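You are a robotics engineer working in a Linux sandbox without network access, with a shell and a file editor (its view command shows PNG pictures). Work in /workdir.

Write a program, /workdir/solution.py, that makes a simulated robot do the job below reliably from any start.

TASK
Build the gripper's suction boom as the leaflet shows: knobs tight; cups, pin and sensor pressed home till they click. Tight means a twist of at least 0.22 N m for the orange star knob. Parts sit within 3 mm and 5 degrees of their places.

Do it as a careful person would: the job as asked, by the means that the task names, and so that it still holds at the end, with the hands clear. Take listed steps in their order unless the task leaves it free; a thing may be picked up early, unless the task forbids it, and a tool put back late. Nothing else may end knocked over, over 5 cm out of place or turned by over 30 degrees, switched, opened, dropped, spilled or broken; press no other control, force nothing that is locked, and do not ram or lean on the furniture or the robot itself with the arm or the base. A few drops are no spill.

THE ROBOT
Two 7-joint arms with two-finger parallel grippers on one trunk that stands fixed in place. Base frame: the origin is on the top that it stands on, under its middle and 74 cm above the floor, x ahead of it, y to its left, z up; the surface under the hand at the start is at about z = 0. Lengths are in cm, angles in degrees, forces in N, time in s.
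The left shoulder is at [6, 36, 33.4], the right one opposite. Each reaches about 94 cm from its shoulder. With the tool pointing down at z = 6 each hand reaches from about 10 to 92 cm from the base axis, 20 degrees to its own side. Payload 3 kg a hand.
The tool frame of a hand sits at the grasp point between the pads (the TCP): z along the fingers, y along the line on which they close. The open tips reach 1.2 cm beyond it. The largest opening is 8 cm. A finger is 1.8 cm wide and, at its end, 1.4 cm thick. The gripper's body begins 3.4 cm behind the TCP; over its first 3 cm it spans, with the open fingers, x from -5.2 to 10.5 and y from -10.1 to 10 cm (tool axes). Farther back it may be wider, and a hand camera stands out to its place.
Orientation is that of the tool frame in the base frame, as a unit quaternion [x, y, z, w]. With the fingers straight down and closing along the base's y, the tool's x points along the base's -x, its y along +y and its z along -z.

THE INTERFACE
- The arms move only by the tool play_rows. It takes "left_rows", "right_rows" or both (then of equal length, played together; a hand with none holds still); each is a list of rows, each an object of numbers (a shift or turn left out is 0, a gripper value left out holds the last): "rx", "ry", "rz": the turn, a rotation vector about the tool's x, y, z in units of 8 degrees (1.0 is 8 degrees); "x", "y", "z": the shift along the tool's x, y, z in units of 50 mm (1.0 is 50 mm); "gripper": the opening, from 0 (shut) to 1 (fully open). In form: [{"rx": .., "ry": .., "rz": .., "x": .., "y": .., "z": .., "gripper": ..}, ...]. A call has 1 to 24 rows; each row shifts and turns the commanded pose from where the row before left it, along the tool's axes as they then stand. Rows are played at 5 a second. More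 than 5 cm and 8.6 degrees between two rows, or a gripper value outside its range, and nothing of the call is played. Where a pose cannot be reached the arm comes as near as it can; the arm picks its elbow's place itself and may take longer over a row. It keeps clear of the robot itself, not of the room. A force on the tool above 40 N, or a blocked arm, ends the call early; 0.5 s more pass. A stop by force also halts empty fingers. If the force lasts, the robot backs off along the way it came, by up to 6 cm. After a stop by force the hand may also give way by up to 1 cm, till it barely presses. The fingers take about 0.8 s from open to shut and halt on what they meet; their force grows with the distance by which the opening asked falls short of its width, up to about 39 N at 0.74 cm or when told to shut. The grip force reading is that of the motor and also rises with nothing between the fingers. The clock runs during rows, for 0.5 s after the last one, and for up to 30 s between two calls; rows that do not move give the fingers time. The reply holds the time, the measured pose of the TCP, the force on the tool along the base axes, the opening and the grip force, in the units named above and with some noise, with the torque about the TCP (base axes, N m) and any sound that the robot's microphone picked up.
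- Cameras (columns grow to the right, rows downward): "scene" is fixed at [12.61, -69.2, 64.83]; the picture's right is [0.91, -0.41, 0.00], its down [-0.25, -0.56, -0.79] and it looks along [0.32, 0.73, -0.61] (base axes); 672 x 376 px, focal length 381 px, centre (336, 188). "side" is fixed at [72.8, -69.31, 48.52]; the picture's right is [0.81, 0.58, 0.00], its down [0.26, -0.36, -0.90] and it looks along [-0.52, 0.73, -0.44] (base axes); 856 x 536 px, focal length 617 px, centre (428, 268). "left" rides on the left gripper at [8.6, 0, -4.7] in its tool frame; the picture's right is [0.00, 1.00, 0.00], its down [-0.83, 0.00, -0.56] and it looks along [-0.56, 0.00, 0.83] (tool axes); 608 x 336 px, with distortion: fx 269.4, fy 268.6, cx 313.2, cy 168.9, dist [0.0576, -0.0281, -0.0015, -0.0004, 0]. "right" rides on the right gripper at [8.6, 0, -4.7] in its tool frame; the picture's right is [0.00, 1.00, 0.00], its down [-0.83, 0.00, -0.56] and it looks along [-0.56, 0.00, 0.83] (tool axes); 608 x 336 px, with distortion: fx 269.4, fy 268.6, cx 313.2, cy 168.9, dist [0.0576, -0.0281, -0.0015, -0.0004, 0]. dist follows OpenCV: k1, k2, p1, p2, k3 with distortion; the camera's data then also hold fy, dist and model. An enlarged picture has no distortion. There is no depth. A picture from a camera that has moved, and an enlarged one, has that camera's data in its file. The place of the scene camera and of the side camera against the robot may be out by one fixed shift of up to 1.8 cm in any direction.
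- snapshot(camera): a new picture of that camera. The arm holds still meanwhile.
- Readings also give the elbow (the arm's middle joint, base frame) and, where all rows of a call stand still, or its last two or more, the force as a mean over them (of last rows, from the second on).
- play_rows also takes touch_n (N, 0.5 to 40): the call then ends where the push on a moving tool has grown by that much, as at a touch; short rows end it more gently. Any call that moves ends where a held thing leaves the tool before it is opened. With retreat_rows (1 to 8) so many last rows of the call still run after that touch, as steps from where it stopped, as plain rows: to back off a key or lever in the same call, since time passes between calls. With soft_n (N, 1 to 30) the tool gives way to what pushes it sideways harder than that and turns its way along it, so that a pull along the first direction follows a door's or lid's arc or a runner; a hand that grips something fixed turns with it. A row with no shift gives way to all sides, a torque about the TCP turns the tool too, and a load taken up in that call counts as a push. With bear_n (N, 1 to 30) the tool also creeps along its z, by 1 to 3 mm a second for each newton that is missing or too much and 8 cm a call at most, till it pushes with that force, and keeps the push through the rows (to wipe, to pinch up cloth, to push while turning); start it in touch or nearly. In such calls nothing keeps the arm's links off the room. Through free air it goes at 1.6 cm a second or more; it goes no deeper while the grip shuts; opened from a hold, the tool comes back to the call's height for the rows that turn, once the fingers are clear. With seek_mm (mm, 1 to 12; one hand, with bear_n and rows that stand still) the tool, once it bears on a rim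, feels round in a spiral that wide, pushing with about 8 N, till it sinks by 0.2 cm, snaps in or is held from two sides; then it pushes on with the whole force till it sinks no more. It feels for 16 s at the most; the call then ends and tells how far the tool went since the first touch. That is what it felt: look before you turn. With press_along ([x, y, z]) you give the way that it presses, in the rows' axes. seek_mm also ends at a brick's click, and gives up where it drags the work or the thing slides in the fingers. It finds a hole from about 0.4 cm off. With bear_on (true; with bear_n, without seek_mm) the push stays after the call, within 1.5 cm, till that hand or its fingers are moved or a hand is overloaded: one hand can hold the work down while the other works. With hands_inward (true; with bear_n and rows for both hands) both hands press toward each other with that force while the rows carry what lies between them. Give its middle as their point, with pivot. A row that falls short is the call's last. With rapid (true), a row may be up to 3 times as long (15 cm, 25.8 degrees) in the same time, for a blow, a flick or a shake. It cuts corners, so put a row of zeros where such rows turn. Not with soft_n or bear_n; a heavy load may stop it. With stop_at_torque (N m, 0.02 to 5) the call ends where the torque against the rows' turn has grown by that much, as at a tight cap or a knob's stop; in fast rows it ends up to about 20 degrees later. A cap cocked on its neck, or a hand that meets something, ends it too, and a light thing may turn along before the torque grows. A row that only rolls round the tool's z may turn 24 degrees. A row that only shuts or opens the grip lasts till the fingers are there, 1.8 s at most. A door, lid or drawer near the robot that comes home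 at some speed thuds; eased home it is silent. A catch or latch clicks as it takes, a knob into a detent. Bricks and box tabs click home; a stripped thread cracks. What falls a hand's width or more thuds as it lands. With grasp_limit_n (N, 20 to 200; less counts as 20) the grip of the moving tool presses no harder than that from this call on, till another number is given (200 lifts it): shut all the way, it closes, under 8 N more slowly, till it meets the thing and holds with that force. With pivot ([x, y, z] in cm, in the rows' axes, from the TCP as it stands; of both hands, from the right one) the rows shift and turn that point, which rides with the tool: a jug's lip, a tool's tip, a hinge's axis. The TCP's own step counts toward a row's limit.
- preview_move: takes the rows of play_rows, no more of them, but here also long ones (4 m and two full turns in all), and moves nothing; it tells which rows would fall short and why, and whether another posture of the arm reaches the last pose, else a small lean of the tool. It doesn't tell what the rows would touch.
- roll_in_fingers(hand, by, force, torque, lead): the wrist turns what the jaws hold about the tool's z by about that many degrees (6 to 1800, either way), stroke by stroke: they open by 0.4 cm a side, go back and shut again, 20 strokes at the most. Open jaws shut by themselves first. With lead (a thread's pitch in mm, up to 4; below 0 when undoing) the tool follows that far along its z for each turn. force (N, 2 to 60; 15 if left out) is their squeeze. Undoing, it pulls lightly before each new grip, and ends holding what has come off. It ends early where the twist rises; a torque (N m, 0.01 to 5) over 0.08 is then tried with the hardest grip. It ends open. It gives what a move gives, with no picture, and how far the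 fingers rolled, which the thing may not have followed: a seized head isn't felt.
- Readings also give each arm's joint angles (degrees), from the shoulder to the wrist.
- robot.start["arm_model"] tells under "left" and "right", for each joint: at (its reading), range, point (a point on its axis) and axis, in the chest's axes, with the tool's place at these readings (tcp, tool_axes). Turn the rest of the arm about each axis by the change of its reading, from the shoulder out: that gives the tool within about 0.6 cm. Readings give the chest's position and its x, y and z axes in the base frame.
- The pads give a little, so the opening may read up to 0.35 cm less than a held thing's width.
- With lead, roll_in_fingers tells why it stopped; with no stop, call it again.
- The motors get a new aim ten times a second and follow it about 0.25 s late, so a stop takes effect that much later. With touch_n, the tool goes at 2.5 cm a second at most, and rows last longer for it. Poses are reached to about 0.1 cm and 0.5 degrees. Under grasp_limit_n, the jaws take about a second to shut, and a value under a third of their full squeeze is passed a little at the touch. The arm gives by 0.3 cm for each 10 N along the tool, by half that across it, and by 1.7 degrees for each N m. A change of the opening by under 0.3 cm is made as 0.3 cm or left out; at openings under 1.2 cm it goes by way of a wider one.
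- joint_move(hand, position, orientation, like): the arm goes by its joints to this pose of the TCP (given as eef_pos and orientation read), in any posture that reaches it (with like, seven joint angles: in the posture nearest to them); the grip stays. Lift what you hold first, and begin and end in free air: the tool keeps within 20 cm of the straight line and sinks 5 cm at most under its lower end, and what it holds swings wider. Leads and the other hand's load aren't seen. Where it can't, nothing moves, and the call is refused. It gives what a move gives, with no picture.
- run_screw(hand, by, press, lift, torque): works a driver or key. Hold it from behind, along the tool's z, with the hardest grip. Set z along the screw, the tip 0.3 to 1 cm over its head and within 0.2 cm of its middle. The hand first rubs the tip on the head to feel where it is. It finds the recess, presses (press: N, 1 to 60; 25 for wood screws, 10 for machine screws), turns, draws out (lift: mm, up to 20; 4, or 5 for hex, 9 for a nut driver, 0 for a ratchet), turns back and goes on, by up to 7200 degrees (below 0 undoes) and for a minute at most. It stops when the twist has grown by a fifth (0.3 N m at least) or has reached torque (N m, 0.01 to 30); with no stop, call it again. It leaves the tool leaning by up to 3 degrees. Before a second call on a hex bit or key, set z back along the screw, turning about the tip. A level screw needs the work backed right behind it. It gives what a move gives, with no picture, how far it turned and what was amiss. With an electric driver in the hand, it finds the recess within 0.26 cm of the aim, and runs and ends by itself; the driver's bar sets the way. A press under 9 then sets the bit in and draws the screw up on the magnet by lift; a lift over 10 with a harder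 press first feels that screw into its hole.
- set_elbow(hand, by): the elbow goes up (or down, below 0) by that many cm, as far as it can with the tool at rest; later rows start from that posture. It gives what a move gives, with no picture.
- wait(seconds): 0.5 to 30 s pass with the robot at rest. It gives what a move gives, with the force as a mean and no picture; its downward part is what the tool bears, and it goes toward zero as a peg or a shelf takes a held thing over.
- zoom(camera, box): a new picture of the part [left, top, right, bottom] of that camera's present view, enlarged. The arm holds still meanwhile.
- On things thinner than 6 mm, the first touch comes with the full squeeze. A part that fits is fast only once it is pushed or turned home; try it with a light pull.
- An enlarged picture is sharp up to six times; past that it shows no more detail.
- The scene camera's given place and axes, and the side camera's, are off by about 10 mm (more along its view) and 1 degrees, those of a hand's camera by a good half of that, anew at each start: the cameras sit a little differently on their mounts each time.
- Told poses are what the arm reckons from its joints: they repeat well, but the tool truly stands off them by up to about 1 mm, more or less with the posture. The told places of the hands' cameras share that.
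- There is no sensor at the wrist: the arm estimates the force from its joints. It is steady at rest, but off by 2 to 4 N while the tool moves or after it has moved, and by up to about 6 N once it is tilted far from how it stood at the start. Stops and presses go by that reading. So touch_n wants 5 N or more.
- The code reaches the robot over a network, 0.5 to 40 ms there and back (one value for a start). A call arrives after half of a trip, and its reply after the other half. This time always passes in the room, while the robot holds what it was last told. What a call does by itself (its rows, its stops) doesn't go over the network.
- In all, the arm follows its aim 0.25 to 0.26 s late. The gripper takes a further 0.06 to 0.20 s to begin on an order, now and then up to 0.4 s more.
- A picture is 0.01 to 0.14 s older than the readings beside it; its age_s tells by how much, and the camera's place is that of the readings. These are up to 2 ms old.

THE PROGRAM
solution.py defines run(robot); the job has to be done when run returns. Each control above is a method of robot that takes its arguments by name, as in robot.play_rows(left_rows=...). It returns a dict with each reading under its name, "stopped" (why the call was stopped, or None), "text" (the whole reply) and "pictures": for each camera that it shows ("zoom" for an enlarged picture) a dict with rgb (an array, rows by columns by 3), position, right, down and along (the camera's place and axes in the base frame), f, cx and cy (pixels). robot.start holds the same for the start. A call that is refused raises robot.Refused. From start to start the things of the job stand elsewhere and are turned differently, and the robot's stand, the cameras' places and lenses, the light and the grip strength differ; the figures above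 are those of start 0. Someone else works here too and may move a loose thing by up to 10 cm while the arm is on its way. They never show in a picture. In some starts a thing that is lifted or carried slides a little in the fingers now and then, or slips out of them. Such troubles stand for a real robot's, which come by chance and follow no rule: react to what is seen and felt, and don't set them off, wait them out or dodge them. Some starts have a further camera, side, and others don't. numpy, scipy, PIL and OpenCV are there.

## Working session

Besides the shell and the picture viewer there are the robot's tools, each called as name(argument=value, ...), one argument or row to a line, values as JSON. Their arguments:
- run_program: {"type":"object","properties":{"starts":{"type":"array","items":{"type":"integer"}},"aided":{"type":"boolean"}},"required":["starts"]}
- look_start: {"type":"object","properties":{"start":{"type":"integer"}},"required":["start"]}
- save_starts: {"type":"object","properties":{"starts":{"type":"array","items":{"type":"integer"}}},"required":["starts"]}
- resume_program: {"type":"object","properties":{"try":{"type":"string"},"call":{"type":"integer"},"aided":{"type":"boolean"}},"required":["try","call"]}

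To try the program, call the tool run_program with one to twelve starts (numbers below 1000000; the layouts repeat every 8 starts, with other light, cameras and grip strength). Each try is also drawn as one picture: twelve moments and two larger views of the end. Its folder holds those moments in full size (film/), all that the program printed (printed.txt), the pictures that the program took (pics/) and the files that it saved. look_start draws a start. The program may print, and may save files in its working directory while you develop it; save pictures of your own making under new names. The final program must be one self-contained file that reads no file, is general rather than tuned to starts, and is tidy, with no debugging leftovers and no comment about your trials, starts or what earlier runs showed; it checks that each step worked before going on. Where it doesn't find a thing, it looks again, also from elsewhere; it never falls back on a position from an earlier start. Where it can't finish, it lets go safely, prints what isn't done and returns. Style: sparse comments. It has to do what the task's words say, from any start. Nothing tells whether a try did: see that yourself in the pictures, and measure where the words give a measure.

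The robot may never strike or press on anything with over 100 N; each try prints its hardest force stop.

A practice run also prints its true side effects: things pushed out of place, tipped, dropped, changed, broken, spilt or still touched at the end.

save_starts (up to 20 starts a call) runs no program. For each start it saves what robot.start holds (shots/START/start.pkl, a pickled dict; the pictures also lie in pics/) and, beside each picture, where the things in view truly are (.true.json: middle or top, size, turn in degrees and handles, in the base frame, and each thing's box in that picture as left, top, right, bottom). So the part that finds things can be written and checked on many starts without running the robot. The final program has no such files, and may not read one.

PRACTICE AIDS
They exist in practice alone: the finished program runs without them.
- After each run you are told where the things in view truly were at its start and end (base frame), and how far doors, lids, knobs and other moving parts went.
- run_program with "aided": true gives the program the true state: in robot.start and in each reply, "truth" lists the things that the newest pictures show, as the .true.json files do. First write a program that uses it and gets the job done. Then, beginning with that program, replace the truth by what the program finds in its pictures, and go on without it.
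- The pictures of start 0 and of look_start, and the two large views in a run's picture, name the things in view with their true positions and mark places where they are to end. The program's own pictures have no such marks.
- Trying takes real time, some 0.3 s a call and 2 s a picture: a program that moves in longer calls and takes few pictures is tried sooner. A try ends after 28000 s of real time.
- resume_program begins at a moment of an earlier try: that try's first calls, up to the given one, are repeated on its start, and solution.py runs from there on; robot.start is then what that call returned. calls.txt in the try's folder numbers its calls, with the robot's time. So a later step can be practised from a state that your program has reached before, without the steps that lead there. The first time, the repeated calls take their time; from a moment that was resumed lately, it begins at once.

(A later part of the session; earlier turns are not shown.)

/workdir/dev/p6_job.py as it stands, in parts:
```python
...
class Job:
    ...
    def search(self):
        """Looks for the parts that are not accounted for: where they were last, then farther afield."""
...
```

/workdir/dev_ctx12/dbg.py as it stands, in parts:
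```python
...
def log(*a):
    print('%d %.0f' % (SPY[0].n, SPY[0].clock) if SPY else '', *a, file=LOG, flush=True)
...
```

```bash
cd /workdir && cat > dev/t40.py <<'E'
import re,glob,sys,numpy as np
rows=[]
for d in sorted(glob.glob('runs/0[34]*_start*')):
    try: L=open(d+'/log.txt').read().split('\n')
    except Exception: continue
    seat=hold=None
    for i,l in enumerate(L):
        m=re.search(r'truth err \[([^\]]*)\] yaw (\S+) tilt (\S+) vs (\S+)',l)
        if m:
            e=np.array(m.group(1).split(),float)
            if 'EXAMINE arm' in L[i-1] or 'EXAMINE block' in L[i-1]: seat=e
            if 'HOLD knob' in L[i-1] or 'SLID' in L[i-1]: hold=e; tilt=float(m.group(3))
        m=re.search(r'HEIGHT knob (\d+) (\S+)',l)
        if m:
            p=[re.search(r'PULL (\S+)',x) for x in L[i+1:i+5]]; p=[float(x.group(1)) for x in p if x]
            F=re.search(r'F \[([^\]]*)\]',L[i-1]); F2=re.search(r'F \[([^\]]*)\]',L[i+1]); ln=re.search(r'lean (\d+)',L[i-1]); row=re.search(r'in row (\d+)',L[i-1])
            if p and seat is not None and hold is not None:
                rows.append((d[5:],int(m.group(1)),float(m.group(2)),p[0],*(seat-hold).round(2),tilt,int(ln.group(1)),F.group(1).split(',')[2],F2.group(1).split(',')[2], row and row.group(1)))
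first=[r for r in rows if r[1]==0]
ok=[r for r in first if r[3]<0.17]; bad=[r for r in first if r[3]>=0.17]
print(len(ok),len(bad))
h=np.array([r[2]+r[6]*-1 for r in ok]); print('ok true h pct',np.percentile(h,[0,5,25,50,75,95,100]).round(2))
o=np.array([np.hypot(r[4],r[5]) for r in ok]); print('ok off pct',np.percentile(o,[0,5,25,50,75,95,100]).round(2))
for r in bad: print(r, 'off %.2f'%np.hypot(r[4],r[5]))
print()
for r in sorted(ok,key=lambda r:-np.hypot(r[4],r[5]))[:8]: print(r, 'off %.2f'%np.hypot(r[4],r[5]))
E
python dev/t40.py | sed 's/np.float64//g'
```

```text
186 16
ok true h pct [0.37 0.6  0.67 0.72 0.76 0.88 1.46]
ok off pct [0.   0.02 0.04 0.07 0.1  0.14 0.24]
('030_start18', 0, 0.81, 0.46, (0.02), (0.02), (-0.07), 0.0, 0, ' 2.3', ' 1.1', '8') off 0.03
('034_start2', 0, 0.74, 0.42, (0.06), (0.1), (0.01), 0.0, 0, ' -0.5', ' 0.7', '11') off 0.12
('035_start0', 0, 0.81, 0.49, (0.05), (-0.03), (-0.02), 0.0, 0, ' 1.8', ' 0.2', '8') off 0.06
('039_start49', 0, 0.73, 0.42, (0.05), (-0.02), (0.08), 0.0, 0, ' 3.1', ' 2.2', '11') off 0.05
('039_start51', 0, 0.85, 0.48, (0.09), (0.03), (-0.1), 0.0, 0, ' 1.2', ' -0.6', '9') off 0.09
('040_start45', 0, 0.84, 0.43, (0.05), (0.02), (0.12), 0.0, 0, ' 1.6', ' 0.5', '9') off 0.05
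('040_start46', 0, 0.69, 0.48, (0.07), (0.06), (0.03), 0.0, 0, ' 0.8', ' 0.6', '10') off 0.09
('040_start55', 0, 0.72, 0.47, (0.02), (-0.05), (-0.03), 0.0, 0, ' -1.0', ' -0.4', '9') off 0.05
('041_start61', 0, 0.9, 0.48, (-0.04), (0.2), (-0.09), 0.0, 0, ' 0.7', ' -0.4', '8') off 0.20
('041_start66', 0, 0.72, 0.48, (0.08), (-0.01), (0.05), 0.0, 0, ' 1.8', ' 1.5', '10') off 0.08
('041_start66', 0, 0.75, 0.49, (0.0), (-0.02), (-0.03), 0.0, 0, ' 3.3', ' -0.8', '9') off 0.02
('043_start69', 0, 0.79, 0.46, (-0.09), (0.02), (-0.02), 0.0, 0, ' 2.0', ' 1.8', '9') off 0.09
('043_start70', 0, 0.83, 0.51, (0.09), (0.0), (-0.07), 0.0, 0, ' 1.1', ' 1.5', '8') off 0.09
('043_start71', 0, 0.73, 0.46, (-0.02), (-0.09), (-0.05), 0.0, 0, ' -0.9', ' 0.3', '11') off 0.09
('043_start76', 0, 0.82, 0.48, (-0.09), (-0.01), (0.03), 0.0, 0, ' 1.4', ' 2.2', '9') off 0.09
('043_start78', 0, 0.77, 0.54, (0.0), (-0.12), (-0.04), 0.0, 0, ' -1.3', ' -0.7', '8') off 0.12

('030_start22', 0, 0.81, 0.01, (-0.2), (-0.14), (-0.01), 0.0, 12, ' 2.1', ' 3.6', '8') off 0.24
('034_start2', 0, 0.61, 0.01, (0.19), (0.06), (0.04), 0.0, 24, ' 0.7', ' 1.8', '10') off 0.20
('034_start0', 0, 0.53, 0.0, (-0.19), (-0.05), (0.16), 0.0, 0, ' 0.3', ' -2.0', '10') off 0.20
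('041_start59', 0, 0.6, 0.0, (0.07), (0.17), (-0.04), 0.0, 0, ' 0.8', ' 2.6', '10') off 0.18
('043_start73', 0, 0.77, 0.0, (0.16), (0.09), (0.07), 0.0, 0, ' -0.5', ' -1.0', '10') off 0.18
('041_start57', 0, 0.76, 0.0, (0.16), (0.02), (-0.07), 0.0, 12, ' 0.8', ' 1.7', '8') off 0.16
('041_start60', 0, 0.73, 0.0, (-0.11), (-0.11), (-0.03), 0.0, 12, ' 0.2', ' -1.3', '9') off 0.16
('034_start2', 0, 0.77, 0.01, (0.11), (0.1), (0.04), 0.0, 0, ' 2.2', ' 1.4', '8') off 0.15
```

```bash
cd /workdir && cp -r dev dev_ctx13 && cat > solution.py <<'E'
def run(robot):
    def play(tag, rows, **k):
        r = robot.play_rows(right_rows=rows, **k)
        print(tag, r['right_eef_pos'], r['right_wrist_force'], r['right_torque'], r['right_opening'], r['stopped'], r.get('heard'))
        return r['right_eef_pos'][2]
    def pull():
        a = play('still', [{}, {}])
        b = play('pull', [{'z': -0.024}] * 4 + [{}, {}])
        print('RISEN', round(b - a, 2))
        play('back', [{'z': 0.048}] * 2 + [{}])
    play('press', [{'z': 0.015}] * 2 + [{}] * 2)
    pull()
    play('turn', [{'rz': 0.75}] * 4 + [{}])
    pull()
    play('press', [{'z': 0.015}] * 2 + [{}] * 2)
    pull()
    play('turn', [{'rz': 0.75}] * 4 + [{}])
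    pull()
E
sed -n 612,617p runs/043_start71/calls.txt | cut -c1-200
```

```text
612 813.7 s play_rows
613 813.7 s zoom
614 816.1 s play_rows
615 818.8 s play_rows
616 820.4 s play_rows
617 822.1 s play_rows
```

resume_program(
  try="043_start71",
  call=615,
)

```text
start 71: the program ran to its end; ended at 839 s after 16 calls; force stops 0; side effects: sb knob is still touched; picture: runs/044_start71/film.png
truly, at the start (base frame, cm): black cup arm middle [21.7, 30.0, 3.7], turned -91.0 degrees; yellow stem spring middle [38.8, 27.3, 1.7], turned -87.0 degrees; black cup arm middle [25.1, 39.1, 3.7], turned -93.0 degrees; yellow stem spring middle [49.7, 36.0, 1.7], turned -117.0 degrees; black cup arm middle [31.6, 46.8, 3.7], turned -64.0 degrees; yellow stem spring middle [47.1, 30.5, 1.7], turned -76.0 degrees; red locator block middle [28.5, -27.2, 1.5], turned -68.0 degrees; blue bellows cup middle [43.0, -19.0, 2.9], turned -90.0 degrees; blue bellows cup middle [43.0, -27.0, 2.9], turned -90.0 degrees; blue bellows cup middle [43.0, -35.0, 2.9], turned -90.0 degrees; tall locating pin middle [26.0, -37.0, 5.6], turned -90.0 degrees; orange-tipped sensor middle [32.0, -37.0, 4.6], turned -90.0 degrees; orange star knob middle [42.2, 22.7, 1.2], turned -82.0 degrees; orange star knob middle [33.6, 14.2, 1.2], turned -71.0 degrees; orange star knob middle [36.4, 7.8, 1.2], turned -97.0 degrees; orange star knob middle [36.8, -7.4, 1.2], turned -116.0 degrees
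truly, at the end (base frame, cm): black cup arm middle [32.3, -13.6, 8.9], turned -90.0 degrees; yellow stem spring middle [38.8, 27.3, 1.7], turned -87.0 degrees; black cup arm middle [27.7, -2.6, 8.9], turned 90.0 degrees; yellow stem spring middle [49.7, 36.0, 1.7], turned -117.0 degrees; black cup arm middle [32.3, 19.5, 8.9], turned -90.0 degrees; yellow stem spring middle [51.2, 24.7, 1.7], turned -77.0 degrees; red locator block middle [30.0, 8.5, 6.7], turned -91.0 degrees; blue bellows cup middle [43.0, -19.0, 2.9], turned -90.0 degrees; blue bellows cup middle [43.0, -27.0, 2.9], turned -90.0 degrees; blue bellows cup middle [43.0, -35.0, 2.9], turned -90.0 degrees; tall locating pin middle [26.0, -37.0, 5.6], turned -90.0 degrees; orange-tipped sensor middle [32.0, -37.0, 4.6], turned -90.0 degrees; orange star knob middle [42.2, 22.7, 1.2], turned -82.0 degrees; orange star knob middle [55.8, 49.0, 1.2], turned -60.0 degrees; orange star knob middle [30.0, 19.5, 10.0], turned -108.0 degrees; orange star knob middle [42.0, -5.0, 1.2], turned -89.0 degrees
press [29.97, 19.42, 11.29] [-3.7, -0.8, 1.8] [-0.04, -0.32, -0.12] 2.99 None None
still [29.97, 19.42, 11.29] [-3.6, -0.8, 1.8] [-0.02, -0.34, -0.12] 2.99 None None
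pull [29.93, 19.42, 11.59] [-3.8, -1.1, -3.3] [0.11, -0.4, -0.13] 2.99 None None
RISEN 0.3
back [29.96, 19.43, 11.28] [-4.4, -3.3, 3.0] [0.18, -0.33, 0.03] 2.99 None None
turn [30.0, 19.47, 11.24] [-0.2, 2.9, 2.1] [-0.17, -0.27, -0.05] 2.95 None None
still [30.0, 19.47, 11.24] [-0.1, 2.9, 2.0] [-0.17, -0.25, -0.04] 2.95 None None
pull [30.0, 19.47, 11.24] [1.8, 8.0, -9.4] [-0.09, -0.33, -0.03] 2.95 None None
RISEN 0.0
back [30.0, 19.47, 11.24] [-0.1, 3.0, 2.0] [-0.17, -0.26, -0.05] 2.95 None None
press [30.0, 19.47, 11.24] [-0.9, 0.9, 6.7] [-0.2, -0.25, -0.05] 2.95 None None
still [30.0, 19.47, 11.24] [-0.9, 0.8, 6.6] [-0.18, -0.25, -0.05] 2.95 None None
pull [30.0, 19.47, 11.24] [1.1, 5.9, -4.8] [-0.1, -0.31, -0.06] 2.95 None None
RISEN 0.0
back [30.0, 19.47, 11.24] [-0.8, 0.9, 6.7] [-0.18, -0.26, -0.06] 2.95 None None
turn [30.01, 19.47, 11.23] [-1.5, 0.0, 7.7] [-0.14, -0.27, -0.05] 2.95 None None
still [30.01, 19.47, 11.23] [-1.5, 0.0, 7.6] [-0.13, -0.27, -0.06] 2.95 None None
pull [30.01, 19.47, 11.23] [0.7, 5.1, -3.7] [-0.06, -0.34, -0.05] 2.95 None None
RISEN 0.0
back [30.01, 19.47, 11.23] [-1.0, 1.2, 5.3] [-0.13, -0.3, -0.05] 2.95 None None
```

```bash
cd /workdir && cat > solution.py <<'E'
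def run(robot):
    def play(tag, rows, **k):
        r = robot.play_rows(left_rows=rows, **k)
        print(tag, r['left_eef_pos'], r['left_wrist_force'], r['left_torque'], r['left_opening'], r['stopped'], r.get('heard'))
        return r['left_eef_pos'][2]
    def pull():
        a = play('still', [{}, {}])
        b = play('pull', [{'z': -0.024}] * 4 + [{}, {}])
        print('RISEN', round(b - a, 2))
        play('back', [{'z': 0.048}] * 2 + [{}])
    play('turn', [{'z': 0.02}] * 2 + [{'rz': 0.75}] * 4 + [{}])
    play('ease', [{'z': -0.04}] + [{}])
    pull()
    play('turn', [{'z': 0.02}] * 2 + [{'rz': 0.75}] * 4 + [{}])
    play('ease', [{'z': -0.04}] + [{}])
    pull()
E
```

```text
(no output)
```

resume_program(
  try="043_start76",
  call=957,
)

```text
start 76: the program ran to its end; ended at 1481 s after 10 calls; force stops 0; side effects: sb knob is still touched; picture: runs/045_start76/film.png
truly, at the start (base frame, cm): black cup arm middle [25.9, 38.2, 3.7], turned -96.0 degrees; yellow stem spring middle [42.8, 29.1, 1.7], turned -74.0 degrees; black cup arm middle [29.3, 44.0, 3.7], turned -90.0 degrees; yellow stem spring middle [35.7, 35.2, 1.7], turned -80.0 degrees; black cup arm middle [19.3, 49.9, 3.7], turned -97.0 degrees; yellow stem spring middle [40.9, 38.5, 1.7], turned -127.0 degrees; red locator block middle [26.1, -22.2, 1.5], turned -111.0 degrees; blue bellows cup middle [43.0, -14.0, 2.9], turned -90.0 degrees; blue bellows cup middle [43.0, -22.0, 2.9], turned -90.0 degrees; blue bellows cup middle [43.0, -30.0, 2.9], turned -90.0 degrees; tall locating pin middle [26.0, -32.0, 5.6], turned -90.0 degrees; orange-tipped sensor middle [32.0, -32.0, 4.6], turned -90.0 degrees; orange star knob middle [38.1, 16.6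, 1.2], turned -110.0 degrees; orange star knob middle [38.8, 5.2, 1.2], turned -73.0 degrees; orange star knob middle [41.2, 22.8, 1.2], turned -118.0 degrees; orange star knob middle [33.9, -1.9, 1.2], turned -117.0 degrees
truly, at the end (base frame, cm): black cup arm middle [27.7, 2.5, 8.9], turned 90.0 degrees; yellow stem spring middle [40.2, 27.9, 1.7], turned -43.0 degrees; black cup arm middle [32.3, 24.5, 8.9], turned -90.0 degrees; yellow stem spring middle [35.7, 35.2, 1.7], turned -80.0 degrees; black cup arm middle [32.3, -8.5, 8.9], turned -90.0 degrees; yellow stem spring middle [40.9, 38.5, 1.7], turned -127.0 degrees; red locator block middle [30.0, 13.5, 6.7], turned -90.0 degrees; blue bellows cup middle [43.0, -14.0, 2.9], turned -90.0 degrees; blue bellows cup middle [43.0, -22.0, 2.9], turned -90.0 degrees; blue bellows cup middle [43.0, -30.0, 2.9], turned -90.0 degrees; tall locating pin middle [26.9, -28.9, 1.9], turned 155.0 degrees; orange-tipped sensor middle [32.0, -32.0, 4.6], turned -90.0 degrees; orange star knob middle [30.0, 24.5, 9.4], turned 87.0 degrees; orange star knob middle [38.8, 5.2, 1.2], turned -73.0 degrees; orange star knob middle [56.1, 48.1, 1.2], turned -90.0 degrees; orange star knob middle [29.9, 13.5, 10.3], turned 12.0 degrees
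turn [29.92, 13.37, 11.35] [-0.3, -1.1, 7.0] [0.0, 0.21, -0.22] 2.96 None None
ease [29.97, 13.46, 11.33] [-0.2, -1.6, 0.8] [0.04, 0.11, -0.26] 2.96 None None
still [29.99, 13.45, 11.32] [-0.8, -0.4, 3.0] [0.0, 0.23, -0.32] 2.96 None None
pull [29.96, 13.49, 11.81] [-0.8, 0.3, -0.9] [-0.07, 0.19, -0.25] 2.96 None None
RISEN 0.49
back [29.95, 13.48, 11.34] [-0.9, -0.4, 0.4] [-0.09, 0.17, -0.04] 2.96 None None
turn [29.99, 13.45, 11.34] [-1.0, 0.6, 7.3] [-0.05, 0.33, -0.1] 2.96 None None
ease [29.9, 13.49, 11.35] [-0.8, -0.7, 0.9] [0.03, 0.15, -0.12] 2.96 None None
still [29.9, 13.49, 11.35] [-0.8, -0.8, 0.5] [0.02, 0.15, -0.13] 2.96 None None
pull [29.87, 13.48, 11.81] [-1.4, 0.1, 0.1] [-0.1, 0.1, -0.21] 2.96 None None
RISEN 0.46
back [29.88, 13.49, 11.35] [-0.9, -0.9, -0.8] [0.04, 0.11, -0.04] 2.96 None None
```

```bash
cd /workdir && cat > solution.py <<'E'
import numpy as np
def run(robot):
    at = np.zeros(3)
    def to(p, n, rest=0):
        nonlocal at
        d = np.array(p) - at; at = np.array(p, float)
        return robot.play_rows(left_rows=[{'x': -d[0] / 5 / n, 'y': d[1] / 5 / n, 'z': -d[2] / 5 / n}] * n + [{}] * rest)
    for dy in (0, 0.08, 0.16, -0.08):
        for dx in (0, 0.08, 0.16, 0.24, -0.08):
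            to([*at[:2], 0.3], 2)
            to([dx, dy, 0.3], 1, 1)
            r = to([dx, dy, -0.3], 6, 2)
            print(dx, dy, r['left_eef_pos'], r['left_wrist_force'], r['left_opening'], r['stopped'], r.get('heard'))
    robot.snapshot(camera='left')
E
```

```text
(no output)
```

resume_program(
  try="043_start76",
  call=957,
)

```text
start 76: the program ran to its end; ended at 1546 s after 61 calls; force stops 0; side effects: sb knob is still touched; picture: runs/046_start76/film.png
truly, at the start (base frame, cm): black cup arm middle [25.9, 38.2, 3.7], turned -96.0 degrees; yellow stem spring middle [42.8, 29.1, 1.7], turned -74.0 degrees; black cup arm middle [29.3, 44.0, 3.7], turned -90.0 degrees; yellow stem spring middle [35.7, 35.2, 1.7], turned -80.0 degrees; black cup arm middle [19.3, 49.9, 3.7], turned -97.0 degrees; yellow stem spring middle [40.9, 38.5, 1.7], turned -127.0 degrees; red locator block middle [26.1, -22.2, 1.5], turned -111.0 degrees; blue bellows cup middle [43.0, -14.0, 2.9], turned -90.0 degrees; blue bellows cup middle [43.0, -22.0, 2.9], turned -90.0 degrees; blue bellows cup middle [43.0, -30.0, 2.9], turned -90.0 degrees; tall locating pin middle [26.0, -32.0, 5.6], turned -90.0 degrees; orange-tipped sensor middle [32.0, -32.0, 4.6], turned -90.0 degrees; orange star knob middle [38.1, 16.6, 1.2], turned -110.0 degrees; orange star knob middle [38.8, 5.2, 1.2], turned -73.0 degrees; orange star knob middle [41.2, 22.8, 1.2], turned -118.0 degrees; orange star knob middle [33.9, -1.9, 1.2], turned -117.0 degrees
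truly, at the end (base frame, cm): black cup arm middle [27.7, 2.5, 8.9], turned 90.0 degrees; yellow stem spring middle [40.2, 27.9, 1.7], turned -43.0 degrees; black cup arm middle [32.3, 24.5, 8.9], turned -90.0 degrees; yellow stem spring middle [35.7, 35.2, 1.7], turned -80.0 degrees; black cup arm middle [32.3, -8.5, 8.9], turned -90.0 degrees; yellow stem spring middle [40.9, 38.5, 1.7], turned -127.0 degrees; red locator block middle [30.0, 13.5, 6.7], turned -90.0 degrees; blue bellows cup middle [43.0, -14.0, 2.9], turned -90.0 degrees; blue bellows cup middle [43.0, -22.0, 2.9], turned -90.0 degrees; blue bellows cup middle [43.0, -30.0, 2.9], turned -90.0 degrees; tall locating pin middle [26.9, -28.9, 1.9], turned 155.0 degrees; orange-tipped sensor middle [32.0, -32.0, 4.6], turned -90.0 degrees; orange star knob middle [30.0, 24.5, 9.4], turned 87.0 degrees; orange star knob middle [38.8, 5.2, 1.2], turned -73.0 degrees; orange star knob middle [56.1, 48.1, 1.2], turned -90.0 degrees; orange star knob middle [29.6, 13.4, 10.3], turned 61.0 degrees
0 0 [29.97, 13.4, 11.33] [-0.4, -0.7, 5.1] 2.96 None None
0.08 0 [30.04, 13.42, 11.23] [0.1, -1.3, 6.4] 2.96 None None
0.16 0 [29.94, 13.47, 11.12] [-6.0, 1.7, 4.6] 2.96 None None
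0.24 0 [30.22, 13.43, 11.24] [0.5, 0.2, 6.5] 3.0 None None
-0.08 0 [29.82, 13.38, 11.29] [-1.7, 0.8, 8.7] 3.0 None None
0 0.08 [29.97, 13.52, 11.29] [-0.3, -0.8, 6.0] 3.0 None None
0.08 0.08 [30.05, 13.47, 11.26] [-0.3, 0.2, 5.4] 3.0 None None
0.16 0.08 [30.11, 13.46, 11.23] [-0.5, -0.2, 5.8] 3.0 None None
0.24 0.08 [30.17, 13.57, 11.0] [-1.2, -0.4, 0.8] 3.0 None None
-0.08 0.08 [29.82, 13.59, 11.08] [-0.3, -0.2, 2.4] 3.0 None None
0 0.16 [29.91, 13.61, 11.07] [-0.3, 0.4, 2.3] 3.0 None None
0.08 0.16 [30.0, 13.57, 11.07] [-0.2, -0.9, 1.3] 3.0 None None
0.16 0.16 [30.05, 13.61, 11.03] [-1.4, 0.7, 1.7] 3.0 None None
0.24 0.16 [30.13, 13.6, 11.03] [-0.7, 0.5, 1.2] 3.0 None None
-0.08 0.16 [29.86, 13.58, 11.09] [1.0, 1.7, 1.1] 3.0 None None
0 -0.08 [29.95, 13.34, 11.07] [0.4, 0.0, 1.4] 3.0 None None
0.08 -0.08 [29.96, 13.35, 11.07] [0.5, -0.2, 2.2] 3.0 None None
0.16 -0.08 [30.03, 13.39, 11.09] [-0.7, -0.9, 0.5] 3.0 None None
0.24 -0.08 [30.12, 13.33, 11.04] [0.2, 0.0, -0.1] 3.0 None None
-0.08 -0.08 [29.8, 13.36, 11.09] [-1.0, -0.7, 1.1] 3.0 None None
```

```bash
cd /workdir && grep -n "^def \|^class \|    def " dev/p5_plan.py dev/p4_world.py && sed -n 1,215p dev/p5_plan.py
```

```text
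dev/p5_plan.py:23:def grasps(kind):
dev/p5_plan.py:46:def tool_at(point, spin, tilt, roll):
dev/p5_plan.py:50:def fingertips(pose):
dev/p5_plan.py:56:def made_up(part, tool, width, cost, use):
dev/p5_plan.py:61:def fallen_grasps(part):
dev/p5_plan.py:89:def final_grasps(kind):
dev/p5_plan.py:96:def held_at(grasp):
dev/p5_plan.py:103:def swung(pose, grasp, share=1.0):
dev/p5_plan.py:108:def pick_pose(pose, grasp):
dev/p5_plan.py:112:def wide(kind, grasp, picking=False):
dev/p5_plan.py:119:def crowding(spare):
dev/p5_plan.py:124:def alone(kind):
dev/p5_plan.py:129:def slips_on(kind, grasp, way):
dev/p5_plan.py:137:def pick_cost(hand, part, grasp, around):
dev/p5_plan.py:159:def place_poses(kind, grasp, seat, mounting):
dev/p5_plan.py:165:def place_cost(hand, kind, grasp, seat, around):
dev/p5_plan.py:182:def turnings(part, grasp):
dev/p5_plan.py:197:def anywhere(*_):
dev/p5_plan.py:201:def plans(hands, part, around, placing, choice, final=False):
dev/p5_plan.py:224:def cheapest(offers):
dev/p5_plan.py:228:class Planner:
dev/p5_plan.py:231:    def __init__(self, hands, world, part, seat, later=None):
dev/p5_plan.py:239:    def direct(self, hands):
dev/p5_plan.py:245:    def onward(self, pose, detour=math.inf):
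dev/p5_plan.py:247:        def placing(hand, grasp):
dev/p5_plan.py:253:    def freedom(self, places):
dev/p5_plan.py:259:    def places(self):
dev/p5_plan.py:274:    def spots(self):
dev/p5_plan.py:285:    def stopovers(self):
dev/p5_plan.py:295:    def slides(self):
dev/p5_plan.py:305:    def goals(self, grasp):
dev/p5_plan.py:314:    def placing(self, hand, grasp):
dev/p5_plan.py:331:    def indirect(self, hands):
dev/p5_plan.py:343:def shoved(part, balls, strokes):
dev/p5_plan.py:364:class Broom:
dev/p5_plan.py:367:    def __init__(self, hands, world, part, tool=None, grasp=None):
dev/p5_plan.py:375:    def free(self, hand, around, poses):
dev/p5_plan.py:380:    def openness(self, poses):
dev/p5_plan.py:394:    def starts(self):
dev/p5_plan.py:408:    def find_way_in(self, k):
dev/p5_plan.py:418:    def sweeps(self):
dev/p5_plan.py:440:def way_out(hand, around):
dev/p5_plan.py:446:def easier_posture(hand, around):
dev/p5_plan.py:452:    def pose_at(joints):
dev/p5_plan.py:455:    def spare(postures):
dev/p5_plan.py:458:    def ease(joints):
dev/p5_plan.py:471:def route(hand, goal, around, opening):
dev/p5_plan.py:475:    def spare(poses):
dev/p5_plan.py:480:    def margin(pose):
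dev/p5_plan.py:484:    def clear(a, b):
dev/p5_plan.py:490:    def stations(end, scatter):
dev/p5_plan.py:502:    def ways():
dev/p4_world.py:14:def on_table(shift, turn):
dev/p4_world.py:18:def move(things, motion):
dev/p4_world.py:23:def neighbours(thing, others, reach):
dev/p4_world.py:28:def best_views(pictures, thing, count=3):
dev/p4_world.py:30:    def worth(picture):
dev/p4_world.py:37:def merit(result):
dev/p4_world.py:41:def best_fit(guesses, pictures, others, spread, finalists=2, possible=bool):
dev/p4_world.py:45:    def run(groups, **effort):
dev/p4_world.py:56:def faint(edge, colour):
dev/p4_world.py:61:def convincing(kind, result, strictness=1.0):
dev/p4_world.py:66:def yaw_spread(thing, turn):
dev/p4_world.py:70:def both_ways(things):
dev/p4_world.py:75:def variants(thing):
dev/p4_world.py:83:def shifted_match(part, result, pictures, others):
dev/p4_world.py:94:def calibrate(hand, pictures, boom):
dev/p4_world.py:101:    def place(x):
dev/p4_world.py:104:    def misses(x, pairs):
dev/p4_world.py:110:    def settle(x):
dev/p4_world.py:128:class World:
dev/p4_world.py:129:    def __init__(self, hands):
dev/p4_world.py:136:    def set_fence(self, y):
dev/p4_world.py:140:    def things(self, *left_out):
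dev/p4_world.py:143:    def around(self, *left_out):
dev/p4_world.py:146:    def find_boom(self, pictures):
dev/p4_world.py:147:        def capped(boom):
dev/p4_world.py:162:    def find_leaflet(self, pictures):
dev/p4_world.py:170:        def share(points, poses):
dev/p4_world.py:186:    def find_rack(self, pictures):
dev/p4_world.py:201:    def in_bounds(self, thing):
dev/p4_world.py:207:    def missing(self):
dev/p4_world.py:211:    def forget_gone(self, picture):
dev/p4_world.py:222:    def find_standing(self, pictures):
dev/p4_world.py:238:    def is_new(self, thing):
dev/p4_world.py:241:    def has_room(self, part):
dev/p4_world.py:248:    def settled(self, part):
dev/p4_world.py:256:    def propped(self, part):
dev/p4_world.py:261:    def stood(self, rod):
dev/p4_world.py:270:    def leads(self, kind, pictures):
dev/p4_world.py:278:        def likely(guess):
dev/p4_world.py:306:    def recognise(self, lead, pictures):

# ---------------------------------------------------------------- planning

# A part is gripped at (u, 0, z) of its frame, where it has that width, with the hand turned by spin and tilted about
# the closing line. A skew lets the closing jaws swing the part round; stroke is the turn of one grip on a knob.
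# A grip that is made up for a part as it lies has a hold instead: the tool's shift and turn in the part's frame.
Grasp = namedtuple('Grasp', 'u z width spin tilt skew stroke cost use roll hold', defaults=(0, None))
Plan = namedtuple('Plan', 'cost hand part grasp way seat final', defaults=(False,))
HANDLES = {'arm': [*((u, 0, 2.4) for u in (-1.7, 0, 1.7, 3.5, 5.2)), (0, 0, 0.3), (0, 0, 0.8), (5, 0, 4.4), (5, 0, 5.3)],
           'block': [*((1.7 * k, 0, 2.4) for k in range(-3, 4)), *((0, v, z) for v in (-1, 0, 1) for z in (0.3, 0.8))],
           **{kind: [(0, 0, z) for z in heights] for kind, heights in (
               ('knob', (0.2, 1.8, 2.4)), ('spring', (0.6, 1.65, 2.7)), ('cup', (0.6, 2.2, 2.7, 3.8)),
               ('sensor', (2.8, 4.4, 5.8, 7.0)), ('pin', (2.8, 4.4, 5.8, 7.0, 7.6, 8.1)))}}
ROUND = {'spring': (2.4, 1.95), 'cup': (2.5, 4.1), 'sensor': (5.9, 1.8), 'pin': (7.2, 1.4)}
# The knob's width between the jaws, by how far these are turned off its hollows.
KNOB_WIDTHS = {0: 2.97, 10: 3.18, 20: 3.32, 30: 3.4}
HOVER = {'arm': 5.0, 'block': 5.0, 'knob': 3.0, 'spring': 5.8, 'cup': 2.6, 'sensor': 3.0, 'pin': 3.0}
APPROACH = 6.0
DETOUR = 1.0


@lru_cache(None)
def grasps(kind):
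    """The grips on a part: those fit to mount it, those that only carry it, and fingertips that drag it."""
    result, spins = [], range(0, 360, 15)
    for tilt in (0, -12, 12, -24, 24, -35, 35, -45):
        if kind == 'block':
            result += [Grasp(u, 3.2 if abs(u) < 3 else 2.9, 3.6, spin, tilt, skew, 0, abs(u) / 8 + abs(skew) / 20, 'mount')
                       for u in np.linspace(-5.2, 5.2, 13).round(1) for spin in (0, 180) for skew in range(-48, 49, 8)
                       if abs(u) + abs(skew) / 19 < 5.3]
            result += [Grasp(u, 3.0, SHUT, spin, tilt, 0, 0, 3 + abs(u) / 4, 'drag', roll)
                       for u in (0, -1.9, 1.9) for spin in spins for roll in (0, -14, 14) if -30 < tilt <= 0]
        elif kind == 'knob':
            ways = [(2.8, 0, 0.5, 'carry'), (2.3, 0, 0, 'carry')]
            ways += [(2.3, stroke, cost + abs(tilt) / 10, 'mount') for stroke, cost in ((180, 0), (120, 0.4), (60, 1.4))
                     if abs(tilt) < 30]
            result += [Grasp(0, z, KNOB_WIDTHS[abs(off)], spin + off, tilt, 0, stroke, cost + abs(off) / 15, use)
                       for spin in spins[::4] for off in (0, -10, 10, -20, 20) for z, stroke, cost, use in ways]
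        elif kind == 'arm':
            result += [Grasp(5, 5.0, 1.2, spin, tilt, 0, 0, 0, 'carry' if spin else 'mount') for spin in spins]
        else:
            result += [Grasp(0, *ROUND[kind], spin, tilt, 0, 0, 0, 'mount') for spin in spins]
    return result


def tool_at(point, spin, tilt, roll):
    return frame(*point, spin, -tilt) @ twist([0, 0, 0, roll, 0, 0]) @ DOWN


def fingertips(pose):
    """The tool pose that has the shut fingers' lowest corner where the pose has the TCP."""
    low_x, low_y = np.sign(pose[2, :2].round(3))
    return pose @ frame(0.9 * low_x, (1.4 + SHUT / 2) * low_y, -1.2)


def made_up(part, tool, width, cost, use):
    hold = np.r_[carried(inverse(part.pose), tool[:3, 3]), turn_between(part.pose, tool)]
    return Grasp(0, 0, width, 0, 0, 0, 0, cost, use, 0, tuple(hold))


def fallen_grasps(part):
    """The grips on a fallen part: square ones that can turn it, and others that scoop it up as it comes."""
    points = Thing(part.kind, part.pose).points(0.25)
    result = []
    for handle, spin, tilt, roll in product(HANDLES[part.kind], range(0, 360, 15),
                                            (-54, -45, -40, -33, -24, -12, 0, 10, 18, 25, 32), (0, -14, 14)):
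        pose = tool_at(carried(part.pose, handle), heading_of(part.pose) + spin, tilt, roll)
        line = np.abs(pose[:3, 1] @ part.pose[:3, :3])
        across = line[2] < 0.1 and (part.kind not in ('arm', 'block') or handle[2] > 3)
        square = not roll and (across or line.max() > 0.995)
        lowest = points[:, 2].min() + 0.22 + np.abs(pose[2, :3]) @ (0.9, 3.0, 1.2)
        for lift in (0, 0.45, 0.9) if square else (0, 0.6) if tilt in (-45, -24, 0, 18) else ():
            tool = shifted(pose, z=max(0, lowest - pose[2, 3]) + lift)
            x, y, z = carried(inverse(tool), points).T
            pad = (np.abs(x) < 0.9) & (z > -1) & (z < 1.2)
            heart = pad & ((np.abs(x) < 0.6) & (z < 0.6) if square else z < 0.7)
            if heart.sum() > 5 and 0.8 < np.ptp(y[pad]) < min(np.ptp(y[heart]) + 0.08, FULL_OPENING - 1.2):
                tool = tool @ frame(0, (y[pad].min() + y[pad].max()) / 2)
                slant = -tool[:3, 2] @ part.pose[:3, 2]
                cost = 2 * lift + 0.15 * math.dist(tool[:3, 3], part.middle()) + (0 if square else 3 + 3 * (1 - line.max()))
                if square and part.kind in RODS and slant > 0.37 and handle[2] > 4:
                    result.append(made_up(part, tool, np.ptp(y[pad]), cost + 3 * (0.7 - slant), 'mount'))
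                else:
                    result.append(made_up(part, tool, np.ptp(y[pad]), cost, 'carry' if square else 'scoop'))
    return result


@lru_cache(None)
def final_grasps(kind):
    """The grips that mount a part from the table."""
    return [grasp for grasp in (fallen_grasps(rests(kind)[0]) if kind in RODS else grasps(kind))
            if grasp.use == 'mount' and not grasp.skew]


@lru_cache(50000)
def held_at(grasp):
    if grasp.hold:
        return twist(grasp.hold)
    pose = tool_at((grasp.u, 0, grasp.z), grasp.spin, grasp.tilt, grasp.roll)
    return fingertips(pose) if grasp.use == 'drag' else pose


def swung(pose, grasp, share=1.0):
    """The part's pose once the jaws have swung it by that share of the skew."""
    return pose @ frame(grasp.u, yaw=share * grasp.skew) @ frame(-grasp.u) if grasp.skew else pose


def pick_pose(pose, grasp):
    return swung(pose, grasp) @ held_at(grasp)


def wide(kind, grasp, picking=False):
    """The opening with which the fingers go round the part."""
    skew = math.radians(abs(grasp.skew)) * picking
    width = (grasp.width + 2 * math.sin(skew)) / math.cos(skew)
    return width if grasp.use == 'drag' else min(FULL_OPENING, width + {'cup': 2.2, 'knob': 1.2}.get(kind, 1.4))


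def crowding(spare):
    return math.inf if spare < 0 else 2.5 * max(0.0, 0.8 - spare) + 15 * max(0.0, 0.2 - spare)


@lru_cache(None)
def alone(kind):
    return Obstacles([Thing(kind, frame(z=50))])


@lru_cache(None)
def slips_on(kind, grasp, way):
    """Whether the open hand, coming from that direction in the part's frame, keeps clear of the part itself."""
    poses = [shifted(pick_pose(frame(z=50), grasp), *np.multiply(way, d)) for d in (0, 1, 2, 4, 6)]
    if grasp.hold and alone(kind).room(poses[:1], grasp.width) < -0.3:
        return False
    return alone(kind).room(poses, wide(kind, grasp, True)) > -0.15


def pick_cost(hand, part, grasp, around):
    """The cost of taking the part with this grasp, and the direction in which the hand comes and goes."""
    pose, opening = pick_pose(part.pose, grasp), wide(part.kind, grasp, True)
    cost = crowding(hand.room(around, [pose], opening))
    if cost == math.inf:
        return cost, None
    seated = part.points()[:, 2].min() > 0.3
    least = min(0.3, around.beside(part, [part.pose])) - 0.1
    if grasp.skew and around.beside(part, [swung(part.pose, grasp, k / 4) for k in range(1, 5)]) < least:
        return math.inf, None
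    ways = [(0, UP)] + [(0.3, -pose[:3, 2])] * (lean(pose) > 5 and not seated)
    ways += [(1.5, levelled(pose)[:3, :3] @ (side, 0, 0.08)) for side in (-1, 1) if grasp.hold and not seated]
    for extra, way in ways:
        motions = [frame(*way * d) for d in (0.7, 1.5, 2.5, 4, APPROACH)]
        motions = np.array(motions + [shifted(motions[-1], z=z) for z in (3, 6)])
        total = max(cost, crowding(hand.room(around, motions @ pose, opening)))
        if total < math.inf and (seated or around.beside(part, motions @ swung(part.pose, grasp)) >= least):
            if grasp.use == 'drag' or slips_on(part.kind, grasp, tuple(np.round(way @ part.pose[:3, :3], 1))):
                return total + extra + hand.strain(motions[4] @ pose) / 2, way
    return math.inf, None


def place_poses(kind, grasp, seat, mounting):
    pose = seat @ held_at(grasp)
    poses = [shifted(pose, z=z) for z in (HOVER[kind] if mounting else 3.0, 1.5, 0)]
    return poses + [seat @ frame(yaw=-yaw) @ held_at(grasp) for yaw in range(15, grasp.stroke * mounting + 1, 15)]


def place_cost(hand, kind, grasp, seat, around):
    """The cost of mounting a part on the seat with this grasp, and the seat turned as suits the hand best."""
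    options = []
    for turn in (0,) if SYMMETRY.get(kind) == 360 else range(0, 360, 15):
        turned = seat @ frame(yaw=turn)
        poses = place_poses(kind, grasp, turned, True)
        options.append((max(hand.strain(pose) for pose in poses), turned, poses))
    best = (math.inf, seat)
    for strain, turned, poses in sorted(options, key=lambda option: option[0]):
        if strain >= best[0]:
            break
        cost = strain + 0.4 * crowding(hand.room(around, poses, wide(kind, grasp)) + 0.1)
        if cost < best[0]:
            best = (cost, turned)
    return best


def turnings(part, grasp):
    """Poses over the origin in which the grasp can leave a fallen part, with their costs and the turns still needed."""
    hold, options = held_at(grasp), []
    tools = [part.pose @ hold] if grasp.use == 'scoop' else [tool_at((0, 0, 0), 0, tilt, 0) for tilt in range(-66, 33, 3)]
    for tool in tools:
        held = Thing(part.kind, tool @ inverse(hold))
        off, turns, rest = nearest_rest(held)
        if off < (45 if turns else {'block': 32, 'arm': 26}.get(part.kind, 20)) or grasp.use == 'scoop':
            options.append((15 * turns + off / (20 if turns else 8) + lean(tool) / 30, turns, held, rest))
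    for cost, turns, held, rest in sorted(options, key=lambda option: option[0]):
        pose = grounded(held.moved(frame(yaw=-heading_of(rest.pose)))).pose
        if alone(part.kind).room([pose @ hold], wide(part.kind, grasp)) > 0.05:
            yield cost, turns, pose


def anywhere(*_):
    return 0, frame()


def plans(hands, part, around, placing, choice, final=False):
    """Ways to take the part and set it down, the cheapest first; placing(hand, grasp) rates the latter."""
    options = []
    for grasp in choice:
        pose = pick_pose(part.pose, grasp)
        if pose[2, 2] < -0.55:
            options += [(hand.strain(pose) + lean(pose) / 30 + grasp.cost, hand, grasp, None) for hand in hands]
    queue = [(option[0], k, *option[1:]) for k, option in enumerate(options)]
    heapq.heapify(queue)
    while queue and queue[0][0] < math.inf:
        cost, k, hand, grasp, plan = heapq.heappop(queue)
        if plan:
            yield plan
            continue
        extra, way = pick_cost(hand, part, grasp, around)
```

```bash
cd /workdir && sed -n 215,342p dev/p5_plan.py; sed -n 440,470p dev/p5_plan.py
```

```text
        extra, way = pick_cost(hand, part, grasp, around)
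        if extra < math.inf:
            alike = grasp._replace(skew=0, cost=0, spin=grasp.spin * (SYMMETRY.get(part.kind) == 360))
            more, seat = placing(hand, alike)
            if more < math.inf:
                plan = Plan(cost + extra + more, hand, part, grasp, way, seat @ frame(yaw=alike.spin - grasp.spin), final)
                heapq.heappush(queue, (plan.cost, k, hand, grasp, plan))


def cheapest(offers):
    return next((plan.cost for plan in offers), math.inf)


class Planner:
    """Plans how a part gets onto a seat: at once, or by way of a better spot on the table."""

    def __init__(self, hands, world, part, seat, later=None):
        self.hands, self.boom, self.part = hands, world.boom, part
        self.around = world.around(part)
        self.later = later or self.around
        self.choice = grasps(part.kind) if upright(part) else fallen_grasps(part)
        self.mounting = lru_cache(None)(lambda hand, grasp: place_cost(hand, part.kind, grasp, seat, self.later))
        self.turnings = lru_cache(None)(lambda grasp: list(islice(turnings(part, grasp), 2)))

    def direct(self, hands):
        part = self.part
        sure = upright(part) or self.around.beside(part, [part.pose]) > 0.6 and nearest_rest(part)[0] < 1
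        choice = [grasp for grasp in self.choice if grasp.use == 'mount' and sure]
        return plans(hands, part, self.later, self.mounting, choice, True)

    def onward(self, pose, detour=math.inf):
        """The cost of getting the part from the pose to the seat, with a further detour at that cost if need be."""
        def placing(hand, grasp):
            cost, seat = self.mounting(hand, grasp)
            return min(cost, detour), seat

        return DETOUR + cheapest(plans(self.hands, self.part.at(pose), self.later, placing, final_grasps(self.part.kind)))

    def freedom(self, places):
        """How far each of the places on the table is from any other thing."""
        things = list({*self.around.things, *self.later.things})
        return distance(things, places[:, None] * (1, 1, 0) + np.outer((1, 4, 7, 10), UP), 20.0).min(1)

    @cached_property
    def places(self):
        """Free places on the table with the cost of going there; a fallen part needs more room."""
        part, standing = self.part, upright(self.part)
        grid = np.mgrid[-18:21:2, -34:41:2, 0:1] if standing else np.mgrid[-18:27:2, -48:47:2, 0:1]
        grid = carried(self.boom.pose, grid.reshape(3, -1).T)
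        free = self.freedom(grid) - 1 - np.abs(rests(part.kind)[0].points()[:, :2]).max()
        away = np.linalg.norm(grid - part.pose[:3, 3], axis=1)
        costs = np.where((free > 1.5) & (away > 2), away / 20 + 0.4 * np.maximum(0, (5 if standing else 11) - free), math.inf)
        chosen, (count, spacing) = [], (8, 6) if standing else (18, 9)
        for k in np.argsort(costs)[:np.isfinite(costs).sum()]:
            if len(chosen) < count and all(math.dist(grid[k], place) > spacing for _, place in chosen):
                chosen.append((costs[k], grid[k]))
        return chosen

    @cached_property
    def spots(self):
        """Frames on the table for the part as it is wanted, and the cost of getting there and on to the seat."""
        part, result = self.part, []
        ready = rests(part.kind)[0].pose if part.kind in RODS else frame()
        for (cost, place), turn in product(self.places, range(0, 360, 30)):
            if turn == 0 or part.kind in LONG:
                onward = self.onward(frame(*place, turn) @ ready, math.inf if upright(part) else 25.0)
            result.append((cost + onward, frame(*place, turn)))
        return sorted(result, key=lambda spot: spot[0])

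    @cached_property
    def stopovers(self):
        """Frames on the table for the part as it lies, and the cost of getting there and of turning it then."""
        lying = grounded(self.part.moved(frame(yaw=-heading_of(self.part.pose))))
        turning = [grasp for grasp in self.choice if grasp.use == 'carry'
                   and any(turns < nearest_rest(lying)[1] for _, turns, _ in self.turnings(grasp))]
        spots = [(cost, frame(*place, turn)) for (cost, place), turn in product(self.places, range(0, 360, 30))]
        return [(cost + min(14, cheapest(plans(self.hands, lying.moved(spot), self.around, anywhere, turning))), spot)
                for cost, spot in spots]

    @cached_property
    def slides(self):
        """Poses to which the part can be dragged, and the cost of getting there and on to the seat."""
        part, result = self.part, []
        least = min(0.4, self.around.beside(part, [part.pose])) - 0.1
        for length, heading in product((1.5, 3, 4.5, 6, 8), range(0, 360, 20)):
            goal = shifted(part.pose, *carried(frame(yaw=heading_of(part.pose) + heading), (length, 0, 0)))
            if self.around.beside(part, between(part.pose, goal, 0.7)) >= least:
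                result.append((length / 8 + self.onward(goal, 5.0), goal))
        return sorted(result, key=lambda spot: spot[0])

    def goals(self, grasp):
        if grasp.use == 'drag':
            return self.slides
        if not grasp.hold:
            return [] if self.part.kind in RODS else self.spots
        return sorted(((cost + more, spot @ pose) for more, turns, pose in self.turnings(grasp)
                       for cost, spot in (self.stopovers if turns and self.part.kind not in RODS else self.spots)),
                      key=lambda goal: goal[0])

    def placing(self, hand, grasp):
        best = (math.inf, None)
        for cost, goal in self.goals(grasp):
            if cost >= best[0]:
                break
            if grasp.use == 'drag':
                poses = [pose @ held_at(grasp) for pose in (*between(self.part.pose, goal, 1.5), shifted(goal, z=3))]
            else:
                poses = place_poses(self.part.kind, grasp, goal, False)
                poses += [poses[-1] @ frame(z=-5)] * bool(grasp.hold)
            cost += max(map(hand.strain, poses))
            if cost < best[0]:
                cost += crowding(hand.room(self.around, poses, wide(self.part.kind, grasp)))
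            if cost < best[0]:
                best = (cost, goal)
        return best

    def indirect(self, hands):
        return plans(hands, self.part, self.around, lru_cache(None)(self.placing), self.choice)


# ---------------------------------------------------------------- pushing a part into the open

Sweep = namedtuple('Sweep', 'gain hand poses outcome')
# What pushes is taken as a row of balls of this radius.
BALL = 0.8
FINGER_BALLS = np.array([(0, y, z) for y in (-0.7, 0.7) for z in np.linspace(0.4, -1.6, 5)])


def way_out(hand, around):
    """The nearby pose toward which the hand has most room."""
    ends = [shifted(hand.aim, *way * 4) for way in (-hand.aim[:3, 2], *np.eye(3), *-np.eye(3)[:2])]
    return max(ends, key=lambda end: sum(min(1, hand.room(around, [pose], hand.opening)) for pose in between(hand.aim, end, 0.5)))


def easier_posture(hand, around):
    """Joint angles nearby, with their pose, at which the hand has more room or the arm is less cramped; or None."""
    start, (low, high) = hand.joints, hand.model['range'].T
    tool, points, _ = hand.linkage(start)
    limit = max(hand.elbow_limit - 2, points[3, 1] + 0.1)

    def pose_at(joints):
        return hand.linkage(joints)[0] @ inverse(tool) @ hand.aim

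    def spare(postures):
        return hand.room_with_load(around, [pose_at(joints) for joints in postures], hand.opening)

    def ease(joints):
        twisted = abs(joints[2]) + abs(joints[4]) + 2 * max(0, 25 - joints[5])
        return 2 * min(1.5, spare([joints])) - min(9, hand.strain(pose_at(joints))) - twisted / 25

    options = np.clip(start + np.random.default_rng().normal(0, 6, (300, 7)), low + 3, high - 3)
    for score, joints in sorted(((ease(joints), joints) for joints in options), key=lambda option: -option[0]):
        if score < ease(start) + 0.8:
            break
        if spare(np.linspace(start, joints, 16)) > min(0.6, spare([start])) - 0.1 and hand.linkage(joints)[1][3, 1] < limit:
            return joints, pose_at(joints)
    return None
```

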